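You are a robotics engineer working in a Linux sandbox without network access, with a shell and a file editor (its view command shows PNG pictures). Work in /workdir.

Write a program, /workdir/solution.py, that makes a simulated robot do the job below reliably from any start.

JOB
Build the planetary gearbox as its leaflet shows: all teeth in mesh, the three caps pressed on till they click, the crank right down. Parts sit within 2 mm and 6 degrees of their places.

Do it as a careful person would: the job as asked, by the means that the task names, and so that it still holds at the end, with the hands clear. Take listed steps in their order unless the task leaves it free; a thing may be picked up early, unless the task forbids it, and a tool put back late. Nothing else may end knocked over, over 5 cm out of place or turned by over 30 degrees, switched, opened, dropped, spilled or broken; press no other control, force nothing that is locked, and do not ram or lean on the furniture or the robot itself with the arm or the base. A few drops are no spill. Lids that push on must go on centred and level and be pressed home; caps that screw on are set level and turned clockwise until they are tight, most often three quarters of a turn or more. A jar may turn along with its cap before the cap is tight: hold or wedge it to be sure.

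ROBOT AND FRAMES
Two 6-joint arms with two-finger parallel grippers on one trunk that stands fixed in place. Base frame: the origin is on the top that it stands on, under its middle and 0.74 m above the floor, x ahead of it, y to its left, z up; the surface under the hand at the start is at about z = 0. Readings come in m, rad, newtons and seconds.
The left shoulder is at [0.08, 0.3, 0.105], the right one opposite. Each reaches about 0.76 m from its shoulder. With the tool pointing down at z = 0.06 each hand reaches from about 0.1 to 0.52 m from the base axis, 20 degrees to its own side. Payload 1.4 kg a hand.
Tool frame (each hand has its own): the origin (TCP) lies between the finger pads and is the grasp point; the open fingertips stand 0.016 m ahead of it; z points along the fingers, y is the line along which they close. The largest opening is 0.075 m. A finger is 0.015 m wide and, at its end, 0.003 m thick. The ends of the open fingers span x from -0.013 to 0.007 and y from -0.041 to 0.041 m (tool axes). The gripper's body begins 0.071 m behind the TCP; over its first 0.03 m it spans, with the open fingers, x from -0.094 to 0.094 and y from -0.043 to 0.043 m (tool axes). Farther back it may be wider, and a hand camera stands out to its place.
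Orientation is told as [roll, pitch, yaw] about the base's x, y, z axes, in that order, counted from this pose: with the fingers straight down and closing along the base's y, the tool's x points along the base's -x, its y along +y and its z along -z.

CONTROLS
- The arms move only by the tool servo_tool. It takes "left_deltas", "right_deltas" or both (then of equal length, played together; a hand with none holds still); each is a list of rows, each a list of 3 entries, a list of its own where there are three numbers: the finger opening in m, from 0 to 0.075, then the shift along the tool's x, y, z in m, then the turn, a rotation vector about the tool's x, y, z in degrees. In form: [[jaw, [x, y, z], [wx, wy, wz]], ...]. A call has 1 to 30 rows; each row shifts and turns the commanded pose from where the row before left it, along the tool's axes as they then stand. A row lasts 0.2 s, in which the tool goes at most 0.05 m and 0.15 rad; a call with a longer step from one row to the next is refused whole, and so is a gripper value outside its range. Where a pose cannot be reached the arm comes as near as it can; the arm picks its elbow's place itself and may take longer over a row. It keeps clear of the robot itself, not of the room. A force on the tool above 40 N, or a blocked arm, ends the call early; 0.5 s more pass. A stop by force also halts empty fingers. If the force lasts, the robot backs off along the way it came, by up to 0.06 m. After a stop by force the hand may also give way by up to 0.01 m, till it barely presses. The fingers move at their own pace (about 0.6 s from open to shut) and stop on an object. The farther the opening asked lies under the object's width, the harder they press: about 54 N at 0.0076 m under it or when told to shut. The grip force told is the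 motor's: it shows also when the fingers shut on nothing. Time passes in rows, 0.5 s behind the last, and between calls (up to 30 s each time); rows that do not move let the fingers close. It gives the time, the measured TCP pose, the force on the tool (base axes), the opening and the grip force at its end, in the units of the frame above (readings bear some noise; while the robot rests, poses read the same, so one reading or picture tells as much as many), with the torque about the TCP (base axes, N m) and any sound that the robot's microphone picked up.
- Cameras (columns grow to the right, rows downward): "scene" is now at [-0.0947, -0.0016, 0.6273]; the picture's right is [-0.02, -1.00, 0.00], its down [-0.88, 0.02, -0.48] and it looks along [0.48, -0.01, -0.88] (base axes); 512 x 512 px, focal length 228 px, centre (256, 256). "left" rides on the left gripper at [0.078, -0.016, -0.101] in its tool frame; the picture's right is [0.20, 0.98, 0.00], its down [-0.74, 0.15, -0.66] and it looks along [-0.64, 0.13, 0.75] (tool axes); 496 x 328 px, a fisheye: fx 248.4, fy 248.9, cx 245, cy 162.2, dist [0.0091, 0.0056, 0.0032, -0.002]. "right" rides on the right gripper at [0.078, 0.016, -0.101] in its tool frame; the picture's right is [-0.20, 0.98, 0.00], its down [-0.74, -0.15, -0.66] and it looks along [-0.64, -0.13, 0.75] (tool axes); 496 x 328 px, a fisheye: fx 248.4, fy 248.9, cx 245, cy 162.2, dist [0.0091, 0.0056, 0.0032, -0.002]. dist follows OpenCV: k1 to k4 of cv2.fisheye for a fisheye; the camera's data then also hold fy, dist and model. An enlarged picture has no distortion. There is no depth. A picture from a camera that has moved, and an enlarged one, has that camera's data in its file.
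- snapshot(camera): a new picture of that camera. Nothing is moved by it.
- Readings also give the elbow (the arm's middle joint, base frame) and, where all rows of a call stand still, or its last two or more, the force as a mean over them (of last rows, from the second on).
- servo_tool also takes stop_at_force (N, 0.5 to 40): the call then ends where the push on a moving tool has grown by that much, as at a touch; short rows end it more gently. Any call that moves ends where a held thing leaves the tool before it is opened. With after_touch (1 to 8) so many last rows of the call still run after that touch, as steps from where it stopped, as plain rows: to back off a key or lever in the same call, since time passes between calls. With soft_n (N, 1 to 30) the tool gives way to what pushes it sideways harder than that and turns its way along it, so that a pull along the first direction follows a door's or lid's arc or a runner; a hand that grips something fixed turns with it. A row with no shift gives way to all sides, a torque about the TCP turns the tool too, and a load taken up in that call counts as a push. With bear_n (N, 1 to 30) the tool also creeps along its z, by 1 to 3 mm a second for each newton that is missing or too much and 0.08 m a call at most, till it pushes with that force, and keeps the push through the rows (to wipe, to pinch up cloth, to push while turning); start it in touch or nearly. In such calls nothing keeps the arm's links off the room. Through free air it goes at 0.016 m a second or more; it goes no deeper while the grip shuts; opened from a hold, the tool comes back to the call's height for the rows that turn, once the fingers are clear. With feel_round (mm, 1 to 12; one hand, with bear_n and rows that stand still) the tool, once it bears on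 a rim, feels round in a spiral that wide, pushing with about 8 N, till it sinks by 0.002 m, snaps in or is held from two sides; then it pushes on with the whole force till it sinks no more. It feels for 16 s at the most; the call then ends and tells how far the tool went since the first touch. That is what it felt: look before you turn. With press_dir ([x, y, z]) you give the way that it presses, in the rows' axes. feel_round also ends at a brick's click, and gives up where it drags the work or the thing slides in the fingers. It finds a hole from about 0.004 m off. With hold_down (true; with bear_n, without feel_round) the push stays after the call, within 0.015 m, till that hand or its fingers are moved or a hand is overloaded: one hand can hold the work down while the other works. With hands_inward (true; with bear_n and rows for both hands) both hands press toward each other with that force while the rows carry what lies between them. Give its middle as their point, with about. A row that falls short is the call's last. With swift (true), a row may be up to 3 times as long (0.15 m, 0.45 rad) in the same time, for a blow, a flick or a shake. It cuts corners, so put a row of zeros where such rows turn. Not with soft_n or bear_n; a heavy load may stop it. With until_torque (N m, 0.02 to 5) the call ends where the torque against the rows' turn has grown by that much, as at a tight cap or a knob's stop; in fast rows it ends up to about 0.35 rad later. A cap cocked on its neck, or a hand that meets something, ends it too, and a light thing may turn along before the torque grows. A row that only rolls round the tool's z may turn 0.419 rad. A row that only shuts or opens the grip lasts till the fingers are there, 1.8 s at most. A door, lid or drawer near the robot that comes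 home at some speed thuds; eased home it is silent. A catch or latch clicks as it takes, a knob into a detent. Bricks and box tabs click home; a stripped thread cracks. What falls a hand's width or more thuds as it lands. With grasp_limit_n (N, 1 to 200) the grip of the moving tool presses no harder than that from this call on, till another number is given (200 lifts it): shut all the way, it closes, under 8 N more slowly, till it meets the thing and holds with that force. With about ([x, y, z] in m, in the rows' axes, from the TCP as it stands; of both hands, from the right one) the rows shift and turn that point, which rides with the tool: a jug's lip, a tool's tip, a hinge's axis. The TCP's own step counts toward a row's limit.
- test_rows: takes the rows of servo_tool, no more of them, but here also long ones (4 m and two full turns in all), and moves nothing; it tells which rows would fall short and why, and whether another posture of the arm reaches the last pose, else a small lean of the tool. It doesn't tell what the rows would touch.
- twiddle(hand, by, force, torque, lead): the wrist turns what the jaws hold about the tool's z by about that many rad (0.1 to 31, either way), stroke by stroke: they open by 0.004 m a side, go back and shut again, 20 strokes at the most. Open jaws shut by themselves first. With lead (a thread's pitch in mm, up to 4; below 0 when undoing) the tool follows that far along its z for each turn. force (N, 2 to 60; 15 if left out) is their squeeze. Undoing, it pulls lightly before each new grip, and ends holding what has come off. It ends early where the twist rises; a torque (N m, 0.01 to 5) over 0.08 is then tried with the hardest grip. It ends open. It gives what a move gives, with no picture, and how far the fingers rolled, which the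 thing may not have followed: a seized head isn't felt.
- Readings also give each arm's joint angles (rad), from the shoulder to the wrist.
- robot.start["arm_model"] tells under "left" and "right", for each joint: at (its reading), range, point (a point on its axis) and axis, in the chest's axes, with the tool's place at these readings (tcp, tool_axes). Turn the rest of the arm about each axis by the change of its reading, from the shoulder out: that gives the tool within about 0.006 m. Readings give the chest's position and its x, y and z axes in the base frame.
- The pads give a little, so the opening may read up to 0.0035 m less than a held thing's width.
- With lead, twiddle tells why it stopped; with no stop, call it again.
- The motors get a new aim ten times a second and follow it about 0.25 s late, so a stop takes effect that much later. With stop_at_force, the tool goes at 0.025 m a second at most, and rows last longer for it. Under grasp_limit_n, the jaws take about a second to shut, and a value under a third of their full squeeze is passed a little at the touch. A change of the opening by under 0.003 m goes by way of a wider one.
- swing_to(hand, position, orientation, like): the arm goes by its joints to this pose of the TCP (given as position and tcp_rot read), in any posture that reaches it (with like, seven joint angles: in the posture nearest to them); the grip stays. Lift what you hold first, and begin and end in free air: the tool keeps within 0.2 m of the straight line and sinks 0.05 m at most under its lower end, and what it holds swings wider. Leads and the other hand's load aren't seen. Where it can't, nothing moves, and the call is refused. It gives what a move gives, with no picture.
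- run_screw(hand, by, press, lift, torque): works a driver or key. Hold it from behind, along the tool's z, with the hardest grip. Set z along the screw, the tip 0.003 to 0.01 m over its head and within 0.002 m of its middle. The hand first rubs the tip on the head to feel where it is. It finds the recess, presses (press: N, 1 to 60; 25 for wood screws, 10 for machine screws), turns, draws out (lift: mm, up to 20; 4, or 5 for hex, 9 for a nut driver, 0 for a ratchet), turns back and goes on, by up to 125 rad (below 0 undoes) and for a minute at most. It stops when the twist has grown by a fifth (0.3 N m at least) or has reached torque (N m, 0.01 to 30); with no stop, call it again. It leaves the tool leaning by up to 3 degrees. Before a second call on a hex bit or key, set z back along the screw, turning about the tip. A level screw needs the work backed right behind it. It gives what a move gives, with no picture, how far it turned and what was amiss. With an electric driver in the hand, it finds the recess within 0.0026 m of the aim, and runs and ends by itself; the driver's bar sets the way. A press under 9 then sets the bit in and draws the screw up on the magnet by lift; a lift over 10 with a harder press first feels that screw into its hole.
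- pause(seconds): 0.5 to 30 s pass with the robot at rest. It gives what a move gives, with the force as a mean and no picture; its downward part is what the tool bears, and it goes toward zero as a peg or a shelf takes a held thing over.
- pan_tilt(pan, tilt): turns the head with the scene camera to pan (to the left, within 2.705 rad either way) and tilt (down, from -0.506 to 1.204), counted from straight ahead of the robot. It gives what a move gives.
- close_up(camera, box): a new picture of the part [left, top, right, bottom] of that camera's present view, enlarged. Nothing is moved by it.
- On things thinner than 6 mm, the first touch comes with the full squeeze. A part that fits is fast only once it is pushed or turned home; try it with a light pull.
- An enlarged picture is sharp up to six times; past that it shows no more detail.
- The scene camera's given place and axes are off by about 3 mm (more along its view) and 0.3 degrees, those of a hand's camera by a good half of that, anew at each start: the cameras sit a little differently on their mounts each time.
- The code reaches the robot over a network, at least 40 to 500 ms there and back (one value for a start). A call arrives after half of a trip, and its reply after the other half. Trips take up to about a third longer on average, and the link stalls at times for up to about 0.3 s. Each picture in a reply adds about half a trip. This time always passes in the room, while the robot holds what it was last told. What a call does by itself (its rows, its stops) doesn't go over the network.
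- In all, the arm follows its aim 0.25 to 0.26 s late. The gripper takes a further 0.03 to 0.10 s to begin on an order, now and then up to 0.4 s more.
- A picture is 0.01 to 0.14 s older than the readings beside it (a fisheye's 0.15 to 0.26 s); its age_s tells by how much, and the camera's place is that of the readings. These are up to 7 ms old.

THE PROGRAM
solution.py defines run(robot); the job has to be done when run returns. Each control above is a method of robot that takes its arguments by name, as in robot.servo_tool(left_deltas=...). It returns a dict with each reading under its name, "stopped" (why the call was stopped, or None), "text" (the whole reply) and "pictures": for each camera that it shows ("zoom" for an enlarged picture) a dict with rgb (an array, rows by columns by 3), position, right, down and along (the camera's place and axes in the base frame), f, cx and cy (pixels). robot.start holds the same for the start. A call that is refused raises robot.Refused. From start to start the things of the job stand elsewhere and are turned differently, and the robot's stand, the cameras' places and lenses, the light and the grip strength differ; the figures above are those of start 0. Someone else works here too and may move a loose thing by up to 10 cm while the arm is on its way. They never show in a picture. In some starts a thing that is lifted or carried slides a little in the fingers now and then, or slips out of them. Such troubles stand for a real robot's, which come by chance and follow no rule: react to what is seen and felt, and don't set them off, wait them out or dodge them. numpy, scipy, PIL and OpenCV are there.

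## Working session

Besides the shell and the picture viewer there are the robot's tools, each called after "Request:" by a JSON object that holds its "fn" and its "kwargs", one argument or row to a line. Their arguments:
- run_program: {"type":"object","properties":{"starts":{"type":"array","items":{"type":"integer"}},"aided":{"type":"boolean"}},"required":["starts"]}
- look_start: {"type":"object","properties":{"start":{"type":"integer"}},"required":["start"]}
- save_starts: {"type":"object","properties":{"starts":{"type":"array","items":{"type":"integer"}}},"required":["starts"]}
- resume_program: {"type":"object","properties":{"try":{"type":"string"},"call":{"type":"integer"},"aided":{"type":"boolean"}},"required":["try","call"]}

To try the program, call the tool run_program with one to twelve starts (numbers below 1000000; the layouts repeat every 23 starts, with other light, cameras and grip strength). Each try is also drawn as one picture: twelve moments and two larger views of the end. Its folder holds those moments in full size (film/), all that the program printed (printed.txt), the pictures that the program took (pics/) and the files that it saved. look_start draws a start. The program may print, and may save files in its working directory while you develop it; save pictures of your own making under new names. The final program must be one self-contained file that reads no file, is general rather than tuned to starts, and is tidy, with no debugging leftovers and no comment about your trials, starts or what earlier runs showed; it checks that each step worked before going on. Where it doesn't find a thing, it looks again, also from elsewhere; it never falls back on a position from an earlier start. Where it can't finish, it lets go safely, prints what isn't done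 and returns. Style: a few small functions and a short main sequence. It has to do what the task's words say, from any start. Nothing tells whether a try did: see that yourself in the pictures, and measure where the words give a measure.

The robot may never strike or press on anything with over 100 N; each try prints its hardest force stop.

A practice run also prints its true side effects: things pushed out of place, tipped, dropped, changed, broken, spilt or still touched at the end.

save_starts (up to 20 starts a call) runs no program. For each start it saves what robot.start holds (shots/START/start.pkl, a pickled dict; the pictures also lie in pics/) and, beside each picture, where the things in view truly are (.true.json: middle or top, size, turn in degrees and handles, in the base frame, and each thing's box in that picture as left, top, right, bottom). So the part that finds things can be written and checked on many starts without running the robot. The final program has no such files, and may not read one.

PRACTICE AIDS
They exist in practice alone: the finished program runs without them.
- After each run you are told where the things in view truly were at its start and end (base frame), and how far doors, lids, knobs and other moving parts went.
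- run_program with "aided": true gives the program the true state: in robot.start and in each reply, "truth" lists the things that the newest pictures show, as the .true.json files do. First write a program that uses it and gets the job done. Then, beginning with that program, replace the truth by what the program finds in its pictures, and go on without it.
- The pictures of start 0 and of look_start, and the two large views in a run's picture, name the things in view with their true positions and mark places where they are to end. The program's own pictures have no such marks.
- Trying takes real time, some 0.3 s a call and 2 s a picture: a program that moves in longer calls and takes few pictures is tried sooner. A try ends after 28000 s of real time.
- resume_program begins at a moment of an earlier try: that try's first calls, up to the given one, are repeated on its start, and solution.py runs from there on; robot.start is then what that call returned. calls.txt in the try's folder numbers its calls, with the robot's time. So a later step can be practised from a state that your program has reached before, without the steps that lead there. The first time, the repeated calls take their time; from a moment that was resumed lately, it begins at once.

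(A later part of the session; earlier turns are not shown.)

Request:
{"fn": "run_program", "kwargs": {
  "starts": [46,47,53,54,55,56,71,72,73,74,75,80],
  "aided": true
}}

```text
start 46: the program ran to its end; ended at 1178 s after 826 calls; force stops 0; side effects: none; picture: runs/025_start46/film.png
truly, at the start (base frame, m): gearbox base middle [0.24, -0.063, 0.023], turned -105.0 degrees; red-sealed bearing middle [0.294, -0.247, 0.022], turned -79.0 degrees; ring gear middle [0.422, 0.123, 0.007], turned -81.0 degrees; planet gear middle [0.205, 0.071, 0.007], turned -161.0 degrees; planet gear middle [0.224, 0.162, 0.007], turned -74.0 degrees; planet gear middle [0.097, 0.141, 0.007], turned 34.0 degrees; sun gear middle [0.237, -0.236, 0.025], turned -102.0 degrees; three-armed carrier middle [0.43, -0.252, 0.022], turned -71.0 degrees; crank middle [0.431, -0.133, 0.017], turned 154.0 degrees; post cap middle [0.357, -0.024, 0.007], turned -100.0 degrees; post cap middle [0.472, 0.022, 0.007], turned 52.0 degrees; post cap middle [0.41, -0.001, 0.007], turned -124.0 degrees; thumb nut middle [0.33, 0.325, 0.015], turned -90.0 degrees; gearbox parts board middle [0.377, -0.265, 0.012], turned -79.0 degrees; thumb nut middle [0.33, 0.385, 0.015], turned -90.0 degrees; reject tray middle [0.22, 0.335, 0.013], turned -90.0 degrees
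truly, at the end (base frame, m): gearbox base middle [0.246, -0.058, 0.023], turned -105.0 degrees; ring gear middle [0.245, -0.058, 0.024], turned -110.0 degrees; planet gear middle [0.278, -0.067, 0.024], turned -112.0 degrees; planet gear middle [0.237, -0.025, 0.024], turned -135.0 degrees; planet gear middle [0.222, -0.082, 0.024], turned 5.0 degrees; sun gear middle [0.246, -0.058, 0.037], turned -73.0 degrees; three-armed carrier middle [0.242, -0.046, 0.034], turned 15.0 degrees; crank middle [0.23, -0.075, 0.067], turned -134.0 degrees; post cap middle [0.278, -0.067, 0.043], turned 143.0 degrees; post cap middle [0.222, -0.082, 0.043], turned 39.0 degrees; post cap middle [0.237, -0.025, 0.043], turned -38.0 degrees; burnt hotend middle [0.232, 0.652, 0.024], turned -90.0 degrees; cooling fan middle [0.345, 0.585, 0.005], turned -90.0 degrees; slatted cowl middle [0.36, 0.485, 0.01], turned -90.0 degrees; black-sealed bearing middle [0.005, -0.553, 0.022], turned -90.0 degrees; hotend rest middle [0.225, 0.68, 0.012], turned -90.0 degrees
The gearbox is built.

start 47: the program ran to its end; ended at 1069 s after 674 calls; force stops 0; side effects: none; picture: runs/025_start47/film.png
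truly, at the start (base frame, m): gearbox base middle [0.163, 0.026, 0.023], turned -141.0 degrees; red-sealed bearing middle [0.241, -0.19, 0.022], turned -70.0 degrees; ring gear middle [0.389, 0.295, 0.007], turned 170.0 degrees; planet gear middle [0.306, 0.146, 0.007], turned -101.0 degrees; planet gear middle [0.135, 0.204, 0.007], turned -135.0 degrees; planet gear middle [0.25, 0.326, 0.007], turned 32.0 degrees; sun gear middle [0.153, -0.187, 0.027], turned 149.0 degrees; three-armed carrier middle [0.377, -0.176, 0.022], turned -62.0 degrees; crank middle [0.313, 0.032, 0.017], turned -44.0 degrees; post cap middle [0.442, 0.165, 0.007], turned -170.0 degrees; post cap middle [0.457, -0.016, 0.007], turned 87.0 degrees; post cap middle [0.413, -0.043, 0.007], turned -125.0 degrees; gearbox parts board middle [0.326, -0.196, 0.012], turned -70.0 degrees; thumb nut middle [0.33, 0.425, 0.015], turned -90.0 degrees; thumb nut middle [0.33, 0.485, 0.015], turned -90.0 degrees; reject tray middle [0.22, 0.435, 0.013], turned -90.0 degrees
truly, at the end (base frame, m): gearbox base middle [0.16, 0.032, 0.023], turned -141.0 degrees; red-sealed bearing middle [0.16, 0.032, 0.013], turned -20.0 degrees; ring gear middle [0.16, 0.032, 0.024], turned 55.0 degrees; planet gear middle [0.181, 0.006, 0.024], turned -116.0 degrees; planet gear middle [0.172, 0.064, 0.024], turned 125.0 degrees; planet gear middle [0.126, 0.026, 0.024], turned 4.0 degrees; sun gear middle [0.16, 0.031, 0.037], turned -178.0 degrees; three-armed carrier middle [0.165, 0.044, 0.034], turned -21.0 degrees; crank middle [0.174, 0.013, 0.068], turned -53.0 degrees; post cap middle [0.126, 0.027, 0.043], turned 167.0 degrees; post cap middle [0.172, 0.063, 0.043], turned 168.0 degrees; slatted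 cowl middle [0.36, 0.585, 0.01], turned -90.0 degrees; thumb nut middle [0.33, 0.485, 0.015], turned -90.0 degrees; cooling fan middle [0.345, 0.685, 0.005], turned -90.0 degrees; black-sealed bearing middle [0.005, -0.517, 0.022], turned -90.0 degrees; reject tray middle [0.22, 0.435, 0.013], turned -90.0 degrees
The gearbox is built.

start 53: the program ran to its end; ended at 777 s after 659 calls; force stops 0; side effects: none; picture: runs/025_start53/film.png
truly, at the start (base frame, m): gearbox base middle [0.266, -0.242, 0.023], turned -89.0 degrees; red-sealed bearing middle [0.191, -0.428, 0.022], turned -84.0 degrees; ring gear middle [0.385, -0.048, 0.007], turned 18.0 degrees; planet gear middle [0.152, -0.084, 0.007], turned -161.0 degrees; planet gear middle [0.127, -0.163, 0.007], turned -149.0 degrees; planet gear middle [0.257, -0.047, 0.007], turned -51.0 degrees; sun gear middle [0.257, -0.57, 0.027], turned 35.0 degrees; three-armed carrier middle [0.326, -0.448, 0.022], turned -76.0 degrees; crank middle [0.424, -0.315, 0.017], turned -43.0 degrees; post cap middle [0.445, -0.157, 0.007], turned -106.0 degrees; post cap middle [0.387, -0.236, 0.007], turned 132.0 degrees; post cap middle [0.439, -0.225, 0.007], turned 146.0 degrees; slatted cowl middle [0.36, 0.285, 0.01], turned -90.0 degrees; cooling fan middle [0.345, 0.385, 0.005], turned -90.0 degrees; printhead leaflet middle [0.559, 0.31, 0.133], turned -90.0 degrees; thumb nut middle [0.33, 0.185, 0.015], turned -90.0 degrees
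truly, at the end (base frame, m): gearbox base middle [0.27, -0.239, 0.023], turned -89.0 degrees; ring gear middle [0.27, -0.239, 0.024], turned 10.0 degrees; planet gear middle [0.254, -0.268, 0.024], turned 170.0 degrees; planet gear middle [0.304, -0.238, 0.024], turned -167.0 degrees; planet gear middle [0.253, -0.21, 0.024], turned -69.0 degrees; sun gear middle [0.27, -0.239, 0.037], turned 60.0 degrees; three-armed carrier middle [0.284, -0.238, 0.034], turned -89.0 degrees; crank middle [0.293, -0.239, 0.067], turned 1.0 degrees; post cap middle [0.254, -0.268, 0.043], turned 150.0 degrees; post cap middle [0.253, -0.21, 0.043], turned 70.0 degrees; new hotend middle [0.232, 0.508, 0.024], turned -90.0 degrees; hotend rest middle [0.225, 0.48, 0.012], turned -90.0 degrees; burnt hotend middle [0.232, 0.452, 0.024], turned -90.0 degrees; hotend clamp middle [0.34, 0.47, 0.007], turned -90.0 degrees; cooling fan middle [0.345, 0.385, 0.005], turned -90.0 degrees; black-sealed bearing middle [0.005, -0.753, 0.022], turned -90.0 degrees
Fitting the planet gear: the planet gear is not where it was.
The gearbox is built.

start 54: the program ran to its end; ended at 874 s after 671 calls; force stops 0; side effects: none; picture: runs/025_start54/film.png
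truly, at the start (base frame, m): gearbox base middle [0.293, -0.231, 0.023], turned 0.0 degrees; red-sealed bearing middle [0.155, -0.449, 0.022], turned -94.0 degrees; ring gear middle [0.398, -0.06, 0.007], turned 28.0 degrees; planet gear middle [0.147, -0.167, 0.007], turned 97.0 degrees; planet gear middle [0.232, -0.098, 0.007], turned 106.0 degrees; planet gear middle [0.147, -0.036, 0.007], turned 63.0 degrees; sun gear middle [0.346, -0.356, 0.027], turned 153.0 degrees; three-armed carrier middle [0.286, -0.489, 0.022], turned -86.0 degrees; crank middle [0.445, -0.37, 0.017], turned -174.0 degrees; post cap middle [0.476, -0.314, 0.007], turned -28.0 degrees; post cap middle [0.451, -0.228, 0.007], turned -69.0 degrees; post cap middle [0.413, -0.295, 0.007], turned 41.0 degrees; slatted cowl middle [0.36, 0.285, 0.01], turned -90.0 degrees; cooling fan middle [0.345, 0.385, 0.005], turned -90.0 degrees; printhead leaflet middle [0.559, 0.31, 0.133], turned -90.0 degrees; thumb nut middle [0.33, 0.185, 0.015], turned -90.0 degrees
truly, at the end (base frame, m): gearbox base middle [0.297, -0.228, 0.023], turned -1.0 degrees; ring gear middle [0.297, -0.229, 0.024], turned 58.0 degrees; planet gear middle [0.267, -0.245, 0.024], turned 96.0 degrees; planet gear middle [0.297, -0.195, 0.024], turned 120.0 degrees; planet gear middle [0.326, -0.245, 0.024], turned 72.0 degrees; sun gear middle [0.296, -0.229, 0.037], turned 142.0 degrees; three-armed carrier middle [0.296, -0.215, 0.034], turned -1.0 degrees; crank middle [0.275, -0.24, 0.067], turned -152.0 degrees; post cap middle [0.326, -0.246, 0.043], turned 36.0 degrees; post cap middle [0.297, -0.195, 0.043], turned 37.0 degrees; new hotend middle [0.232, 0.508, 0.024], turned -90.0 degrees; hotend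 rest middle [0.225, 0.48, 0.012], turned -90.0 degrees; burnt hotend middle [0.232, 0.452, 0.024], turned -90.0 degrees; hotend clamp middle [0.34, 0.47, 0.007], turned -90.0 degrees; cooling fan middle [0.345, 0.385, 0.005], turned -90.0 degrees; black-sealed bearing middle [0.005, -0.753, 0.022], turned -90.0 degrees
Fitting the bearing: the right arm stopped: stopped in row 5 (right hand): the held thing left the tool; the commanded pose is now the measured one.
The gearbox is built.

start 55: the program ran to its end; ended at 580 s after 279 calls; force stops 0; side effects: none; picture: runs/025_start55/film.png
truly, at the start (base frame, m): gearbox base middle [0.146, -0.124, 0.023], turned -78.0 degrees; red-sealed bearing middle [0.166, -0.265, 0.022], turned -97.0 degrees; ring gear middle [0.33, 0.091, 0.007], turned -106.0 degrees; planet gear middle [0.19, 0.052, 0.007], turned -108.0 degrees; planet gear middle [0.21, 0.131, 0.007], turned -161.0 degrees; planet gear middle [0.022, 0.099, 0.007], turned 67.0 degrees; sun gear middle [0.24, -0.425, 0.027], turned -116.0 degrees; three-armed carrier middle [0.294, -0.312, 0.022], turned -89.0 degrees; crank middle [0.319, -0.176, 0.017], turned 177.0 degrees; post cap middle [0.262, -0.133, 0.007], turned -103.0 degrees; post cap middle [0.208, -0.013, 0.007], turned -103.0 degrees; post cap middle [0.375, -0.028, 0.007], turned -112.0 degrees; thumb nut middle [0.28, 0.275, 0.015], turned -90.0 degrees; thumb nut middle [0.28, 0.335, 0.015], turned -90.0 degrees; gearbox parts board middle [0.24, -0.308, 0.012], turned -97.0 degrees; slatted cowl middle [0.31, 0.435, 0.01], turned -90.0 degrees
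truly, at the end (base frame, m): gearbox base middle [0.143, -0.125, 0.023], turned -80.0 degrees; red-sealed bearing middle [0.143, -0.125, 0.013], turned -50.0 degrees; ring gear middle [0.33, 0.091, 0.007], turned -106.0 degrees; planet gear middle [0.19, 0.052, 0.007], turned -108.0 degrees; planet gear middle [0.21, 0.131, 0.007], turned -161.0 degrees; planet gear middle [0.022, 0.099, 0.007], turned 67.0 degrees; sun gear middle [0.24, -0.425, 0.027], turned -116.0 degrees; three-armed carrier middle [0.294, -0.312, 0.022], turned -89.0 degrees; crank middle [0.319, -0.176, 0.017], turned 177.0 degrees; post cap middle [0.262, -0.133, 0.007], turned -103.0 degrees; post cap middle [0.208, -0.013, 0.007], turned -103.0 degrees; post cap middle [0.375, -0.028, 0.007], turned -112.0 degrees; hotend clamp middle [0.29, 0.62, 0.007], turned -90.0 degrees; cooling fan middle [0.295, 0.535, 0.005], turned -90.0 degrees; black-sealed bearing middle [-0.045, -0.603, 0.022], turned -90.0 degrees; black-sealed bearing middle [-0.045, -0.667, 0.022], turned -90.0 degrees
Fitting the bearing: the bearing is not where it was.
Fitting the bearing: the bearing is not where it was.
Fitting the bearing: the right arm stopped: stopped in row 4 (right hand): the held thing left the tool; the commanded pose is now the measured one.
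Fitting the bearing: the bearing is not in the hand.
Fitting the bearing: no hand gets above the bearing.
Not fitted: bearing, ring gear, planet gear, planet gear, planet gear, sun gear, carrier, cap, cap, cap, crank

start 56: the program ran to its end; ended at 1692 s after 977 calls; force stops 0; side effects: none; picture: runs/025_start56/film.png
truly, at the start (base frame, m): gearbox base middle [0.232, 0.044, 0.023], turned -34.0 degrees; red-sealed bearing middle [0.224, -0.18, 0.022], turned -86.0 degrees; ring gear middle [0.357, 0.237, 0.007], turned -85.0 degrees; planet gear middle [0.166, 0.195, 0.007], turned 168.0 degrees; planet gear middle [0.23, 0.287, 0.007], turned -85.0 degrees; planet gear middle [0.365, 0.34, 0.007], turned 89.0 degrees; sun gear middle [0.256, -0.356, 0.014], turned 30.0 degrees; three-armed carrier middle [0.359, -0.204, 0.022], turned -78.0 degrees; crank middle [0.411, -0.055, 0.017], turned 38.0 degrees; post cap middle [0.464, 0.027, 0.007], turned 124.0 degrees; post cap middle [0.367, 0.023, 0.007], turned 151.0 degrees; post cap middle [0.39, 0.104, 0.007], turned -112.0 degrees; gearbox parts board middle [0.304, -0.209, 0.012], turned -86.0 degrees; thumb nut middle [0.33, 0.425, 0.015], turned -90.0 degrees; thumb nut middle [0.33, 0.485, 0.015], turned -90.0 degrees; reject tray middle [0.22, 0.435, 0.013], turned -90.0 degrees
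truly, at the end (base frame, m): gearbox base middle [0.232, 0.045, 0.023], turned -34.0 degrees; ring gear middle [0.232, 0.045, 0.024], turned 160.0 degrees; planet gear middle [0.251, 0.073, 0.024], turned 132.0 degrees; planet gear middle [0.198, 0.047, 0.024], turned -85.0 degrees; planet gear middle [0.247, 0.015, 0.024], turned 154.0 degrees; sun gear middle [0.232, 0.045, 0.037], turned -8.0 degrees; three-armed carrier middle [0.239, 0.056, 0.034], turned -34.0 degrees; crank middle [0.411, -0.055, 0.017], turned 38.0 degrees; post cap middle [0.318, -0.008, 0.007], turned 163.0 degrees; post cap middle [0.251, 0.073, 0.043], turned -171.0 degrees; post cap middle [0.198, 0.047, 0.043], turned 107.0 degrees; slatted cowl middle [0.36, 0.585, 0.01], turned -90.0 degrees; thumb nut middle [0.33, 0.485, 0.015], turned -90.0 degrees; cooling fan middle [0.345, 0.685, 0.005], turned -90.0 degrees; black-sealed bearing middle [0.005, -0.517, 0.022], turned -90.0 degrees; reject tray middle [0.22, 0.435, 0.013], turned -90.0 degrees
Fitting the sun gear: the sun gear is not in the hand.
Fitting the carrier: the base is not where it was.
Fitting the cap: the cap has tipped.
Fitting the cap: the base is not where it was.
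Fitting the cap: the base is not where it was.
Fitting the cap: the base is not where it was.
Fitting the cap: the base is not where it was.
Not fitted: cap, crank

start 71: the program ran to its end; ended at 775 s after 681 calls; force stops 0; side effects: none; picture: runs/025_start71/film.png
truly, at the start (base frame, m): gearbox base middle [0.26, -0.273, 0.023], turned -59.0 degrees; red-sealed bearing middle [0.227, -0.426, 0.022], turned -90.0 degrees; ring gear middle [0.384, -0.021, 0.007], turned -67.0 degrees; planet gear middle [0.185, -0.133, 0.007], turned -76.0 degrees; planet gear middle [0.238, -0.028, 0.007], turned -71.0 degrees; planet gear middle [0.127, -0.003, 0.007], turned 4.0 degrees; sun gear middle [0.282, -0.568, 0.027], turned 57.0 degrees; three-armed carrier middle [0.36, -0.458, 0.022], turned -82.0 degrees; crank middle [0.397, -0.303, 0.017], turned 95.0 degrees; post cap middle [0.443, -0.197, 0.007], turned 124.0 degrees; post cap middle [0.405, -0.211, 0.007], turned 63.0 degrees; post cap middle [0.357, -0.141, 0.007], turned 148.0 degrees; slatted cowl middle [0.36, 0.285, 0.01], turned -90.0 degrees; cooling fan middle [0.345, 0.385, 0.005], turned -90.0 degrees; printhead leaflet middle [0.559, 0.31, 0.133], turned -90.0 degrees; thumb nut middle [0.33, 0.185, 0.015], turned -90.0 degrees
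truly, at the end (base frame, m): gearbox base middle [0.264, -0.269, 0.023], turned -58.0 degrees; ring gear middle [0.264, -0.269, 0.024], turned -79.0 degrees; planet gear middle [0.293, -0.251, 0.024], turned -89.0 degrees; planet gear middle [0.234, -0.253, 0.024], turned -110.0 degrees; planet gear middle [0.266, -0.302, 0.024], turned -160.0 degrees; sun gear middle [0.264, -0.269, 0.037], turned 92.0 degrees; three-armed carrier middle [0.275, -0.261, 0.034], turned -58.0 degrees; crank middle [0.244, -0.258, 0.067], turned 153.0 degrees; post cap middle [0.266, -0.302, 0.043], turned 51.0 degrees; post cap middle [0.293, -0.251, 0.043], turned 86.0 degrees; new hotend middle [0.232, 0.508, 0.024], turned -90.0 degrees; hotend rest middle [0.225, 0.48, 0.012], turned -90.0 degrees; burnt hotend middle [0.232, 0.452, 0.024], turned -90.0 degrees; hotend clamp middle [0.34, 0.47, 0.007], turned -90.0 degrees; cooling fan middle [0.345, 0.385, 0.005], turned -90.0 degrees; black-sealed bearing middle [0.005, -0.753, 0.022], turned -90.0 degrees
Fitting the planet gear: the planet gear is not where it was.
The gearbox is built.

start 72: the program ran to its end; ended at 974 s after 748 calls; force stops 0; side effects: none; picture: runs/025_start72/film.png
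truly, at the start (base frame, m): gearbox base middle [0.29, -0.26, 0.023], turned -90.0 degrees; ring gear middle [0.396, -0.059, 0.007], turned -80.0 degrees; planet gear middle [0.176, -0.144, 0.007], turned -31.0 degrees; planet gear middle [0.273, -0.074, 0.007], turned -45.0 degrees; planet gear middle [0.125, -0.068, 0.007], turned -149.0 degrees; sun gear middle [0.184, -0.553, 0.014], turned -35.0 degrees; three-armed carrier middle [0.292, -0.428, 0.022], turned -87.0 degrees; crank middle [0.436, -0.368, 0.017], turned -74.0 degrees; post cap middle [0.466, -0.288, 0.007], turned 3.0 degrees; post cap middle [0.427, -0.202, 0.007], turned -18.0 degrees; post cap middle [0.421, -0.289, 0.007], turned -94.0 degrees; slatted cowl middle [0.36, 0.285, 0.01], turned -90.0 degrees; cooling fan middle [0.345, 0.385, 0.005], turned -90.0 degrees; printhead leaflet middle [0.559, 0.31, 0.133], turned -90.0 degrees; thumb nut middle [0.33, 0.185, 0.015], turned -90.0 degrees; thumb nut middle [0.33, 0.125, 0.015], turned -90.0 degrees
truly, at the end (base frame, m): gearbox base middle [0.294, -0.269, 0.023], turned -92.0 degrees; ring gear middle [0.293, -0.269, 0.024], turned -87.0 degrees; planet gear middle [0.328, -0.27, 0.024], turned -26.0 degrees; planet gear middle [0.278, -0.24, 0.024], turned -49.0 degrees; planet gear middle [0.276, -0.298, 0.024], turned -171.0 degrees; sun gear middle [0.294, -0.269, 0.037], turned 179.0 degrees; three-armed carrier middle [0.307, -0.27, 0.034], turned -92.0 degrees; crank middle [0.317, -0.269, 0.067], turned -1.0 degrees; post cap middle [0.276, -0.298, 0.043], turned 4.0 degrees; post cap middle [0.278, -0.239, 0.043], turned -82.0 degrees; new hotend middle [0.232, 0.508, 0.024], turned -90.0 degrees; hotend rest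 middle [0.225, 0.48, 0.012], turned -90.0 degrees; burnt hotend middle [0.232, 0.452, 0.024], turned -90.0 degrees; hotend clamp middle [0.34, 0.47, 0.007], turned -90.0 degrees; cooling fan middle [0.345, 0.385, 0.005], turned -90.0 degrees; black-sealed bearing middle [0.005, -0.753, 0.022], turned -90.0 degrees
The gearbox is built.

start 73: the program ran to its end; ended at 891 s after 775 calls; force stops 0; side effects: none; picture: runs/025_start73/film.png
truly, at the start (base frame, m): gearbox base middle [0.264, -0.268, 0.023], turned -87.0 degrees; red-sealed bearing middle [0.235, -0.455, 0.022], turned -82.0 degrees; ring gear middle [0.34, -0.034, 0.007], turned 91.0 degrees; planet gear middle [0.129, -0.208, 0.007], turned 77.0 degrees; planet gear middle [0.234, -0.092, 0.007], turned 108.0 degrees; planet gear middle [0.177, 0.014, 0.007], turned -173.0 degrees; sun gear middle [0.297, -0.606, 0.014], turned 10.0 degrees; three-armed carrier middle [0.371, -0.469, 0.022], turned -74.0 degrees; crank middle [0.431, -0.364, 0.017], turned -10.0 degrees; post cap middle [0.439, -0.297, 0.007], turned -28.0 degrees; post cap middle [0.449, -0.193, 0.007], turned -112.0 degrees; post cap middle [0.424, -0.129, 0.007], turned 159.0 degrees; slatted cowl middle [0.36, 0.285, 0.01], turned -90.0 degrees; cooling fan middle [0.345, 0.385, 0.005], turned -90.0 degrees; printhead leaflet middle [0.559, 0.31, 0.133], turned -90.0 degrees; thumb nut middle [0.33, 0.185, 0.015], turned -90.0 degrees
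truly, at the end (base frame, m): gearbox base middle [0.268, -0.266, 0.023], turned -87.0 degrees; red-sealed bearing middle [0.268, -0.266, 0.013], turned -53.0 degrees; ring gear middle [0.268, -0.266, 0.024], turned 80.0 degrees; planet gear middle [0.302, -0.264, 0.024], turned 76.0 degrees; planet gear middle [0.25, -0.237, 0.024], turned 77.0 degrees; planet gear middle [0.253, -0.296, 0.024], turned 172.0 degrees; sun gear middle [0.268, -0.266, 0.037], turned 122.0 degrees; three-armed carrier middle [0.281, -0.265, 0.034], turned -87.0 degrees; crank middle [0.291, -0.265, 0.067], turned 3.0 degrees; post cap middle [0.25, -0.238, 0.043], turned -179.0 degrees; post cap middle [0.253, -0.296, 0.043], turned 136.0 degrees; new hotend middle [0.232, 0.508, 0.024], turned -90.0 degrees; hotend rest middle [0.225, 0.48, 0.012], turned -90.0 degrees; burnt hotend middle [0.232, 0.452, 0.024], turned -90.0 degrees; hotend clamp middle [0.34, 0.47, 0.007], turned -90.0 degrees; cooling fan middle [0.345, 0.385, 0.005], turned -90.0 degrees
Fitting the ring gear: no hand gets above the ring gear.
Fitting the planet gear: the planet gear is not where it was.
The gearbox is built.

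start 74: the program ran to its end; ended at 752 s after 662 calls; force stops 0; side effects: none; picture: runs/025_start74/film.png
truly, at the start (base frame, m): gearbox base middle [0.189, 0.026, 0.023], turned -51.0 degrees; red-sealed bearing middle [0.241, -0.147, 0.022], turned -91.0 degrees; ring gear middle [0.373, 0.242, 0.007], turned -75.0 degrees; planet gear middle [0.18, 0.174, 0.007], turned -80.0 degrees; planet gear middle [0.255, 0.192, 0.007], turned -80.0 degrees; planet gear middle [0.201, 0.284, 0.007], turned 105.0 degrees; sun gear middle [0.133, -0.161, 0.027], turned -15.0 degrees; three-armed carrier middle [0.373, -0.181, 0.022], turned -83.0 degrees; crank middle [0.345, 0.069, 0.017], turned -119.0 degrees; post cap middle [0.358, 0.139, 0.007], turned -144.0 degrees; post cap middle [0.41, 0.086, 0.007], turned 108.0 degrees; post cap middle [0.382, -0.061, 0.007], turned -110.0 degrees; thumb nut middle [0.33, 0.425, 0.015], turned -90.0 degrees; gearbox parts board middle [0.318, -0.182, 0.012], turned -91.0 degrees; thumb nut middle [0.33, 0.485, 0.015], turned -90.0 degrees; reject tray middle [0.22, 0.435, 0.013], turned -90.0 degrees
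truly, at the end (base frame, m): gearbox base middle [0.196, 0.021, 0.023], turned -52.0 degrees; ring gear middle [0.196, 0.022, 0.024], turned -150.0 degrees; planet gear middle [0.222, 0.042, 0.024], turned -103.0 degrees; planet gear middle [0.164, 0.034, 0.024], turned -80.0 degrees; planet gear middle [0.2, -0.012, 0.024], turned 17.0 degrees; sun gear middle [0.195, 0.021, 0.037], turned 35.0 degrees; three-armed carrier middle [0.206, 0.029, 0.034], turned -52.0 degrees; crank middle [0.198, -0.001, 0.067], turned -83.0 degrees; post cap middle [0.164, 0.034, 0.043], turned 136.0 degrees; post cap middle [0.2, -0.012, 0.043], turned 33.0 degrees; post cap middle [0.222, 0.042, 0.043], turned -72.0 degrees; thumb nut middle [0.33, 0.485, 0.015], turned -90.0 degrees; slatted cowl middle [0.36, 0.585, 0.01], turned -90.0 degrees; reject tray middle [0.22, 0.435, 0.013], turned -90.0 degrees; thumb nut middle [0.33, 0.425, 0.015], turned -90.0 degrees; black-sealed bearing middle [0.005, -0.517, 0.022], turned -90.0 degrees
Fitting the cap: the cap is not where it was.
The gearbox is built.

start 75: the program ran to its end; ended at 860 s after 738 calls; force stops 0; side effects: none; picture: runs/025_start75/film.png
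truly, at the start (base frame, m): gearbox base middle [0.303, -0.224, 0.023], turned -84.0 degrees; red-sealed bearing middle [0.231, -0.427, 0.022], turned -85.0 degrees; ring gear middle [0.384, -0.032, 0.007], turned -84.0 degrees; planet gear middle [0.169, -0.211, 0.007], turned 107.0 degrees; planet gear middle [0.213, -0.056, 0.007], turned -18.0 degrees; planet gear middle [0.101, -0.091, 0.007], turned 9.0 degrees; sun gear middle [0.155, -0.485, 0.027], turned -27.0 degrees; three-armed carrier middle [0.366, -0.447, 0.022], turned -77.0 degrees; crank middle [0.471, -0.374, 0.017], turned -84.0 degrees; post cap middle [0.456, -0.125, 0.007], turned 172.0 degrees; post cap middle [0.423, -0.208, 0.007], turned 68.0 degrees; post cap middle [0.415, -0.157, 0.007], turned -86.0 degrees; slatted cowl middle [0.36, 0.285, 0.01], turned -90.0 degrees; cooling fan middle [0.345, 0.385, 0.005], turned -90.0 degrees; thumb nut middle [0.33, 0.185, 0.015], turned -90.0 degrees; printhead leaflet middle [0.559, 0.31, 0.133], turned -90.0 degrees
truly, at the end (base frame, m): gearbox base middle [0.306, -0.232, 0.023], turned -84.0 degrees; ring gear middle [0.306, -0.232, 0.024], turned -89.0 degrees; planet gear middle [0.34, -0.229, 0.024], turned 123.0 degrees; planet gear middle [0.287, -0.205, 0.024], turned -20.0 degrees; planet gear middle [0.293, -0.263, 0.024], turned 3.0 degrees; sun gear middle [0.306, -0.232, 0.037], turned 9.0 degrees; three-armed carrier middle [0.319, -0.231, 0.034], turned -84.0 degrees; crank middle [0.329, -0.229, 0.067], turned 7.0 degrees; post cap middle [0.293, -0.263, 0.043], turned -142.0 degrees; post cap middle [0.286, -0.205, 0.043], turned -59.0 degrees; new hotend middle [0.232, 0.508, 0.024], turned -90.0 degrees; hotend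 rest middle [0.225, 0.48, 0.012], turned -90.0 degrees; burnt hotend middle [0.232, 0.452, 0.024], turned -90.0 degrees; hotend clamp middle [0.34, 0.47, 0.007], turned -90.0 degrees; cooling fan middle [0.345, 0.385, 0.005], turned -90.0 degrees; black-sealed bearing middle [0.005, -0.753, 0.022], turned -90.0 degrees
Fitting the cap: the cap is not where it was.
The gearbox is built.

start 80: the program ran to its end; ended at 750 s after 731 calls; force stops 0; side effects: none; picture: runs/025_start80/film.png
truly, at the start (base frame, m): gearbox base middle [0.264, -0.193, 0.023], turned -99.0 degrees; red-sealed bearing middle [0.227, -0.326, 0.022], turned -90.0 degrees; ring gear middle [0.409, 0.042, 0.007], turned -166.0 degrees; planet gear middle [0.105, -0.155, 0.007], turned -75.0 degrees; planet gear middle [0.174, -0.029, 0.007], turned 127.0 degrees; planet gear middle [0.271, 0.077, 0.007], turned 17.0 degrees; sun gear middle [0.348, -0.455, 0.027], turned 61.0 degrees; three-armed carrier middle [0.36, -0.358, 0.022], turned -82.0 degrees; crank middle [0.408, -0.233, 0.017], turned -48.0 degrees; post cap middle [0.374, -0.141, 0.007], turned 72.0 degrees; post cap middle [0.479, -0.101, 0.007], turned 77.0 degrees; post cap middle [0.434, -0.165, 0.007], turned 28.0 degrees; thumb nut middle [0.33, 0.285, 0.015], turned -90.0 degrees; thumb nut middle [0.33, 0.225, 0.015], turned -90.0 degrees; slatted cowl middle [0.36, 0.385, 0.01], turned -90.0 degrees; gearbox parts board middle [0.305, -0.36, 0.012], turned -90.0 degrees
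truly, at the end (base frame, m): gearbox base middle [0.267, -0.203, 0.023], turned -100.0 degrees; ring gear middle [0.267, -0.202, 0.024], turned -122.0 degrees; planet gear middle [0.3, -0.209, 0.024], turned -81.0 degrees; planet gear middle [0.256, -0.171, 0.024], turned 110.0 degrees; planet gear middle [0.245, -0.228, 0.024], turned 14.0 degrees; sun gear middle [0.267, -0.203, 0.037], turned 49.0 degrees; three-armed carrier middle [0.28, -0.205, 0.034], turned -100.0 degrees; crank middle [0.289, -0.207, 0.067], turned -11.0 degrees; post cap middle [0.245, -0.228, 0.043], turned 49.0 degrees; post cap middle [0.256, -0.171, 0.043], turned 40.0 degrees; burnt hotend middle [0.232, 0.552, 0.024], turned -90.0 degrees; hotend rest middle [0.225, 0.58, 0.012], turned -90.0 degrees; hotend clamp middle [0.34, 0.57, 0.007], turned -90.0 degrees; cooling fan middle [0.345, 0.485, 0.005], turned -90.0 degrees; black-sealed bearing middle [0.005, -0.653, 0.022], turned -90.0 degrees; slatted cowl middle [0.36, 0.385, 0.01], turned -90.0 degrees
The gearbox is built.
```

```bash
cd /workdir; cut -c1-170 runs/025_start55/dev.txt | head -90; cat tools/show.py
```

```text
  survey call 17 ['base 144 -125 t0', 'bear 170 -272 t0', 'ring 329 91 t0', 'plan 209 130 t0', 'plan 20 99 t0', 'plan 188 52 t0', 'sun  236 -426 t0', 'carr 278 -314 t0', 
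0 bearing call 17 t15 cpu14
   find #1 bearing ['154.6 -276.4 15.0 t5 s0.66']
  take right 152.1 -269.4 0.6 tilt 3 lean 20 off -0.8 -1.5 4.3 -3.8 1.9 1.4 bias 1.1 1.2 -1.6 2.0 -0.5 -1.0
TROUBLE the bearing is not where it was #2 call 24 track<track<take<take
  survey call 39 ['base 144 -125 t0', 'bear 171 -273 t0', 'ring 330 91 t0', 'plan 211 131 t0', 'plan 190 53 t0', 'plan 20 99 t0', 'sun  238 -429 t1', 'carr 279 -315 t0', 
0 bearing call 39 t59 cpu29
   find #3 bearing ['154.3 -270.6 3.2 t1 s0.61']
  take right 154.3 -270.6 3.2 tilt 1 lean 20 off -0.8 -1.5 4.3 -3.8 1.9 1.4 bias -0.4 0.8 -0.7 2.6 0.0 1.9
   reach #4 [0.1 -3.9 -3.6 | -2.3 -2.0 -0.5] F 0.0 0.0 0.3 g34.4 s 0.75 0.00
   reach #5 [2.0 0.3 -6.8 | -0.3 -0.3 -0.2] F -1.5 0.0 -1.9 g34.4 s 0.77 0.00
   reach #6 [0.7 -0.6 0.0 | -0.0 -0.2 0.2] F 1.2 0.1 -1.2 g34.4 s 0.75 0.00
   aim #11 [0.4 -2.2 7.7 | 0.0 0.5 -0.2] F -0.2 0.1 0.8 g20.2 s 0.71 0.75
   aim #13 [-0.3 -0.5 3.4 | -0.1 0.1 -0.0] F 1.8 1.3 -0.5 g20.2 s 0.71 0.74
   aim #15 [1.4 0.3 2.7 | 0.2 -0.4 0.1] F 0.7 0.2 0.0 g20.2 s 0.69 0.74
   dip #17 [-0.5 0.3 -0.9 | 1.2 2.4 -0.1] F 0.3 -0.9 1.9 g20.2 s 0.65 0.73
   bear #17 [0.0 0.0 0.0 | 0.0 0.0 0.0] F 0.7 0.4 4.2 g20.2 s 0.65 0.73
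TROUBLE the bearing is not where it was #18 call 85 track<track<see_part<see_both<entered<thread<deliver
  survey call 100 ['base 144 -125 t0', 'ring 329 91 t0', 'plan 211 131 t0', 'plan 190 53 t0', 'plan 20 99 t0', 'sun  238 -429 t1', 'carr 278 -315 t0', 'cap 209 -13 t0', '
0 bearing call 100 t151 cpu45
   aim #23 [1.6 -1.4 8.4 | -0.2 0.3 -0.0] F -0.3 0.0 0.0 g20.2 s 0.70 0.73
   aim #25 [-0.7 -0.8 3.7 | -0.1 0.3 -0.1] F 0.5 1.6 -0.1 g20.2 s 0.71 0.74
   aim #27 [1.7 0.6 2.8 | 0.4 -0.4 -0.2] F 0.0 -0.4 -0.3 g20.2 s 0.69 0.74
   aim #29 [2.0 0.1 2.6 | 0.4 -0.5 -0.1] F 0.0 0.3 0.0 g20.2 s 0.69 0.74
   dip #31 [-0.4 0.0 -2.3 | 1.1 1.6 -0.2] F 0.5 -0.4 3.2 g20.2 s 0.68 0.73
   sits #33 [-0.6 -1.1 -3.0 | -9.0 5.0 3.2] F -0.6 0.5 -1.0 g75.0 s 0.53 0.72
0 bearing call 138 t212 cpu49
   find #34 bearing ['161.9 -129.3 3.2 t1 s0.84']
   find #35 bearing ['151.0 -109.2 11.6 t3 s0.89']
   find #36 bearing ['152.2 -133.2 2.3 t1 s0.84']
   find #37 bearing ['153.9 -135.3 2.7 t1 s0.90']
  take right 153.9 -135.3 2.7 tilt 1 lean 20 off -0.8 -2.4 4.2 -3.7 2.1 0.7 bias 0.2 -2.2 -4.0 3.4 0.6 2.1
   reach #38 [-2.2 -2.7 -9.1 | -0.5 0.7 0.0] F -0.2 1.2 0.8 g34.4 s 0.67 0.72
   reach #39 [-0.2 0.4 0.5 | -0.1 -0.1 -0.0] F -0.5 -2.1 -0.3 g34.4 s 0.60 0.72
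   call 168 t302 {'stopped': 'stopped in row 4 (right hand): the held thing left the tool; the commanded pose is now the measured one', 'stopped in row 4 (right hand)': '
TROUBLE the right arm stopped: stopped in row 4 (right hand): the held thing left the tool; the commanded pose is now the measured one #39 call 168 play<follow<move<rise<
  survey call 183 ['base 141 -126 t0', 'bear 145 -127 t2', 'ring 329 91 t0', 'plan 211 131 t0', 'plan 190 53 t1', 'plan 20 99 t0', 'cap 209 -13 t0', 'cap 377 -29 t0', 'ca
0 bearing call 183 t317 cpu78
   find #40 bearing ['153.3 -108.7 10.6 t3 s0.89']
   find #41 bearing ['149.4 -108.5 13.1 t2 s0.78']
  take left 149.4 -108.5 13.1 tilt 2 lean 0 off 0.0 0.0 0.0 0.0 0.0 0.0 bias 4.6 6.2 -15.5 12.0 -5.2 -0.3
   reach #42 [4.7 3.3 -6.4 | -0.8 -0.3 -0.0] F -0.7 -2.2 1.2 g33.5 s 0.75 0.72
   reach #43 [2.4 0.3 -9.5 | -0.3 0.0 0.0] F -1.0 0.7 1.6 g33.5 s 0.73 0.72
   reach #44 [2.5 0.3 -9.4 | 0.2 -0.3 0.1] F -0.4 -0.3 7.3 g33.5 s 0.73 0.72
   reach #45 [2.5 0.3 -9.3 | 0.2 -0.3 0.1] F -0.2 -2.6 8.9 g33.5 s 0.74 0.72
   reach #46 [2.6 0.3 -9.4 | 0.2 -0.2 0.1] F -0.1 -2.1 8.2 g33.5 s 0.75 0.72
   reach #47 [2.6 0.3 -9.3 | 0.3 -0.2 0.1] F -0.4 -0.5 7.4 g33.5 s 0.75 0.72
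TROUBLE the bearing is not in the hand #47 call 233 check<take<take
  survey call 249 ['base 141 -126 t0', 'bear 145 -127 t2', 'ring 330 91 t0', 'plan 211 131 t0', 'plan 190 53 t0', 'plan 20 99 t0', 'cap 209 -13 t0', 'cap 377 -29 t0', 'ca
0 bearing call 249 t436 cpu100
   find #48 bearing ['161.6 -130.3 6.4 t2 s0.82']
   find #49 bearing ['157.5 -135.7 2.5 t1 s0.84']
   find #50 bearing ['152.8 -108.9 11.8 t3 s0.78']
   find #51 bearing ['161.7 -127.9 5.1 t1 s0.77']
   find #52 bearing ['150.5 -110.1 12.4 t3 s0.89']
TROUBLE no hand gets above the bearing #52 call 277 go_to
END call 279 cpu114
import sys;sys.path.insert(0,'/workdir/dev')
from common import *
# show.py cols scale run:n,n,... ...
ims=[]
for a in sys.argv[3:]:
    run,ns=a.split(':');L=looks(run)
    for n in ns.split(','):
        raw=n.endswith('r');l=L[int(n.rstrip('r'))];V=views_of(l)
        if l['kind'].startswith('find'):items,S=[(KINDS[l['kind'][5:]].mesh,T) for T in l['found']],[]
        else:
            S=screens_of(l);items=[(KINDS[l['kind']].mesh,l['guess'] if l['pose'] is None else l['pose']),S[0]];S=S[1:]
        im=overlay(V[0],[] if raw else items,float(sys.argv[2]),S,0.7);cv2.putText(im,'%s #%s'%(run,n),(4,14),0,.45,(255,255,0));ims.append(im)
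save('/workdir/tmp/a.png',ims,int(sys.argv[1]))
```

```bash
cd /workdir && export OMP_NUM_THREADS=1 OPENBLAS_NUM_THREADS=1 && python3 tools/show.py 3 0.9 025_start55:1,2,17,18,33,33r && cat src/30_vision.py src/35_find.py
```

```text
# ---------------------------------------------------------------- fitting meshes to pictures

Fit = namedtuple("Fit", "pose score length")
NEAR_REACHES, FAR_REACHES = (10, 5, 3, 2), (16, 10, 6, 4, 3, 2)


def camera_pose(picture):
    axes = np.c_[picture["right"], picture["down"], picture["along"]]
    return frame(picture["position"], Rotation.from_matrix(axes).as_matrix())


def hues(rgb):
    """Logarithms of red over green and of green over blue."""
    return -np.diff(np.log(rgb + np.float32(4)), axis=-1)


class View:
    """A picture without distortion, with its camera's pose and colour cast."""

    def __init__(self, picture, pose, cast=0.0):
        self.rgb, self.pose, self.cast = picture["rgb"].astype(np.float32), pose, cast
        self.f, self.centre = picture["f"], np.array([picture["cx"], picture["cy"]]) - 0.5

    @property
    def inverse(self):
        return inv(self.pose)

    def pixels(self, seen):
        return self.centre + self.f * seen[..., :2] / np.maximum(seen[..., 2:], MM)

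    def project(self, pose, points):
        return self.pixels(apply(self.inverse @ pose, points))

    def covers(self, uv, margin=0):
        return ((uv >= margin) & (uv <= len(self.rgb) - 1 - margin)).all(-1)

    def sample(self, uv):
        return cv2.remap(self.rgb, uv.astype(np.float32), None, cv2.INTER_CUBIC, borderMode=cv2.BORDER_REPLICATE)

    def edges_near(self, uv, normals, reach):
        """Offsets along the normals and weights of the three clearest colour steps near each pixel."""
        steps = np.arange(-reach - 2, reach + 2.1, 0.5)
        line, aside = uv[:, None] + steps[:, None] * normals[:, None], normals[:, None, ::-1] * (1, -1)
        colour = sum(self.sample(line + k * aside) for k in (-1, 0, 1))
        slope = norm(colour[:, 4:] + colour[:, 3:-1] - colour[:, 1:-3] - colour[:, :-4], axis=2) / 9
        a, b, c = slope[:, :-2], slope[:, 1:-1], slope[:, 2:]
        peaks = b * ((b >= a) & (b > c) & (b > 3) & (b > 0.25 * b.max(1, keepdims=True)))
        offsets = steps[3:-3] + 0.25 * (a - c) / np.minimum(a - 2 * b + c, -1e-3)
        best = np.argsort(-peaks, 1)[:, :3]
        clear = np.clip(colour.mean((1, 2))[:, None] / 27, 8, 15)
        weights = np.minimum(peaks / clear, 1) * (peaks / (peaks.max(1, keepdims=True) + 1e-6))**0.8
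        return np.take_along_axis(offsets, best, 1), np.take_along_axis(weights, best, 1)


class Match:
    """A mesh's edges in one view, paired with the colour steps near them."""

    def __init__(self, view, pose, points, normals, reach):
        self.view, self.points, self.normals, self.uv = view, points, normals, view.project(pose, points)
        self.offsets, self.weights = view.edges_near(self.uv, normals, reach)

    def equations(self, pose, spread):
        """For each point: its motion with the pose, how many pixels it is off, and its weight."""
        T = self.view.inverse @ pose
        seen = apply(T, self.points)
        misses = self.offsets - ((self.view.pixels(seen) - self.uv) * self.normals).sum(1, keepdims=True)
        weights = self.weights * np.maximum(1 - (misses / spread)**2, 0)**2
        slant = (self.normals * seen[:, :2]).sum(1) / seen[:, 2]
        shift = self.view.f / seen[:, 2:] * np.c_[self.normals, -slant] @ T[:3, :3]
        return np.c_[shift, np.cross(self.points, shift), misses[np.arange(len(seen)), weights.argmax(1)], weights.max(1)]


def fit(mesh, guess, views, others=(), reaches=NEAR_REACHES, doubt=(0.02, 0.02, 0.02, 0.2, 0.2, 0.2)):
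    """The pose near the guess at which the mesh's edges lie on those in the views, and how well (0 to 1)."""
    pose, prior = guess, np.diag(1 / np.square(doubt))
    for k, reach in enumerate(reaches):
        if k % 2 == 0:
            outlines = [(view, *mesh.outline(pose, view, others)) for view in views]
        matches = [Match(view, pose, points, normals, reach) for view, points, normals, _ in outlines if len(points) > 15]
        if not matches:
            return Fit(guess, 0.0, 1e3)
        for spread in reach * np.array([1.8, 1.4, 1.1, 0.9, 0.75]):
            rows = np.vstack([match.equations(pose, spread) for match in matches])
            J, miss, weight = rows[:, :6], rows[:, 6], rows[:, 7] / spread**2
            step = solve(J.T * weight @ J + prior, J.T @ (weight * miss) + prior @ twist(inv(pose) @ guess))
            pose = pose @ untwist(step)
    return Fit(pose, rows[:, 7].mean(), sum(len(points) * spacing for _, points, _, spacing in outlines))


def slide(mesh, guess, view, others, distance, level=False):
    """The guess shifted by up to a distance, across the view or level, to where most of its edges meet colour steps."""
    points, normals, _ = mesh.outline(guess, view, others, 400)
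    size = int(len(view.rgb) / max(2.0, view.f * distance / (view.inverse @ guess)[2, 3] / 20))
    small = cv2.resize(view.rgb, (size, size), interpolation=cv2.INTER_AREA)
    slopes = cv2.Sobel(small, -1, 1, 0) + 1j * cv2.Sobel(small, -1, 0, 1)
    grain = np.pad((slopes**2).sum(2) / ((abs(slopes)**2).sum(2) + 60**2), 1)
    shifts = np.mgrid[-20:21, -20:21].reshape(2, -1).T * distance / 20 @ (frame() if level else view.pose)[:3, :2].T
    uv = view.project(frame(), apply(guess, points) + shifts[:, None])
    u, v = ((uv + 0.5) * size / len(view.rgb) + 1).clip(0, size + 1).astype(int).T
    return frame(shifts[((normals @ (1, -1j))**2 @ grain[v, u]).real.argmax()]) @ guess
# ---------------------------------------------------------------- finding parts

LIT_WOOD, SHADED_WOOD = np.array([0.185, 0.31]), np.array([0.22, 0.37])
TABLE_CORNER, TABLE_SIZE = np.array([-0.1, -0.78]), (700, 1360)


def colour_cast(rgb, wood=LIT_WOOD):
    """A camera's colour cast, from the wood of the table in one of its pictures."""
    found, hue = hues(rgb[::3, ::3]).reshape(-1, 2), wood
    for radius in (0.2, 0.15, 0.1, 0.1):
        hue = np.median(np.vstack([hue, found[norm(found - hue, axis=1) < radius]]), axis=0)
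    return hue - wood


class Plan:
    """A view laid onto the table's plane, one cell a millimetre."""

    def __init__(self, view):
        self.view = view
        cells = np.dstack([*np.indices(TABLE_SIZE), np.zeros(TABLE_SIZE)]) * MM + (*TABLE_CORNER, 0)
        uv = view.project(frame(), cells)
        rgb = cv2.GaussianBlur(view.sample(uv).clip(0), None, 0.6)
        a, b = (hues(rgb) - view.cast).transpose(2, 0, 1)
        self.seen = view.covers(uv) & (rgb.sum(2) > 3)
        wood = (abs(a - 0.2) < 0.09) & (abs(b - 0.37) < 0.2) & self.seen
        grey, light = (abs(a) < 0.11) & (abs(b) < 0.18), rgb[..., 1] / np.median(np.r_[150, rgb[wood, 1]])
        self.masks = {"wood": wood, "dark": grey & (light < 0.7), "pale": grey & (light > 0.6),
                      "red": (a > 0.5) & (b < 0.6 * a), "orange": (a > 0.35) & (b > 0.6 * a) & (b < 2 * a),
                      "yellow": (b > 0.7) & (b > 2.6 * a), "blue": (a < -0.15) & (b < -0.2)}

    def blobs(self, kind):
        """Patches of a kind's colour and about its size: where they are, and the mask around them."""
        cell = kind.radius / 12
        _, labels, boxes, middles = cv2.connectedComponentsWithStats(np.uint8(self.masks[kind.colour] & self.seen))
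        sizes = boxes[:, 2:4].max(1) * MM / kind.radius
        mask = np.float32(sizes < 4.4)[labels]
        mask = np.pad(cv2.resize(mask, None, fx=MM / cell, fy=MM / cell, interpolation=cv2.INTER_AREA), 46)
        apart = np.hypot(*np.mgrid[-24:25, -24:25])
        kernel = np.exp(-((apart - 11) / 2.5)**2 if kind is RING else -(apart / 12)**2)
        swell = cv2.filter2D(mask, -1, kernel / kernel.sum())
        peaks = list(np.argwhere((swell > 0.04) & (swell == cv2.dilate(swell, np.ones((13, 13))))))
        for middle in middles[(sizes < 3) & (boxes[:, 4] * MM**2 > 0.5 * kind.radius**2), ::-1] * MM / cell + 46:
            if all(norm(middle - peak) > 4 for peak in peaks):
                peaks.append(middle.astype(int))
        return [(TABLE_CORNER + (np.array([i, j]) - 45.5) * cell, mask[i - 28:i + 29, j - 28:j + 29]) for i, j in peaks]


def attitudes(kind):
    """Ways in which a part may lie, the upright ones first."""
    upright = [rz(a) for a in kind.spins(10 * DEG)]
    tilts = [t * DEG for t in (8, 17, 30, 50, 70, 90, 110, 135, 160) if t <= kind.most_tilt]
    toppled = [rz(a) @ rx(t) @ rz(s - a) for t in tilts for a in np.arange(18) * TAU / 18 for s in kind.spins(20 * DEG)]
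    return upright, toppled + [R @ rx(np.pi) for R in upright if kind.most_tilt == 180]


def shadow(points, eye):
    """Where the rays from a camera through the points meet the table."""
    return eye[:2] + (points[:, :2] - eye[:2]) * (eye[2] / (eye[2] - points[:, 2:]))


def cover(kind, attitude, floor, eye, spot, mask):
    """How well a part's silhouette can be shifted to cover a blob (0 to 1), and the pose at which it does."""
    cell = kind.radius / 12
    pose = raised(attitude, floor - (kind.points @ attitude[2, :3]).min())
    points = apply(pose, kind.painted)
    middle = points.mean(0)
    shift = spot + (eye[:2] - spot) * middle[2] / eye[2] - middle[:2]
    shape = np.zeros((45, 45), np.float32)
    shape[tuple(((shadow(points + (*shift, 0), eye) - spot) / cell + 22.5).astype(int).clip(0, 44).T)] = 1
    shared = cv2.matchTemplate(mask, shape, cv2.TM_CCORR)
    nearby = cv2.matchTemplate(mask, cv2.dilate(shape, None, iterations=3), cv2.TM_CCORR)
    _, share, _, (j, i) = cv2.minMaxLoc(shared / (shape.sum() + nearby - shared))
    return share, frame((*(shift + cell * np.array([i - 6, j - 6])), 0)) @ pose


def surest_first(fits):
    return sorted(fits, key=lambda f: (0.45 - f.score) * f.length)


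def find(kind, plan, others=(), floor=0.0):
    """Every part of a kind that a view shows, the surest first. Upright ones are believed sooner."""
    found, eye, (upright, toppled) = [], plan.view.pose[:3, 3], attitudes(kind)
    for blob in plan.blobs(kind):
        fits, reaches = [], FAR_REACHES if plan.view.f / eye[2] > 2500 else NEAR_REACHES
        for group, lean, favour in ((upright, 0.03, 0.1), (toppled, 0.3, 0)):
            covers = sorted((cover(kind, R, floor + up, eye, *blob) for R in group
                             for up in ((0, 0.015, -0.015) if len(group) < 4 or kind is RING else (0,))), key=lambda c: -c[0])
            for k, (share, guess) in enumerate(covers[:60]):
                if share < 0.45 + k / 400 or k >= 10 and any(f.score > 0.6 for f in fits):
                    break
                pose, score, length = fit(kind.mesh, guess, [plan.view], others, reaches, (0.01, 0.01, 0.01, lean, lean, 0.3))
                fits.append(Fit(pose, score + favour, length * share))
            if not covers or covers[0][0] < 0.3 or kind is not CAP and any(f.score > 0.76 for f in fits):
                break
        found += [best for best in surest_first(fits)[:1] if best.score > 0.53]
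    return surest_first(found)
```

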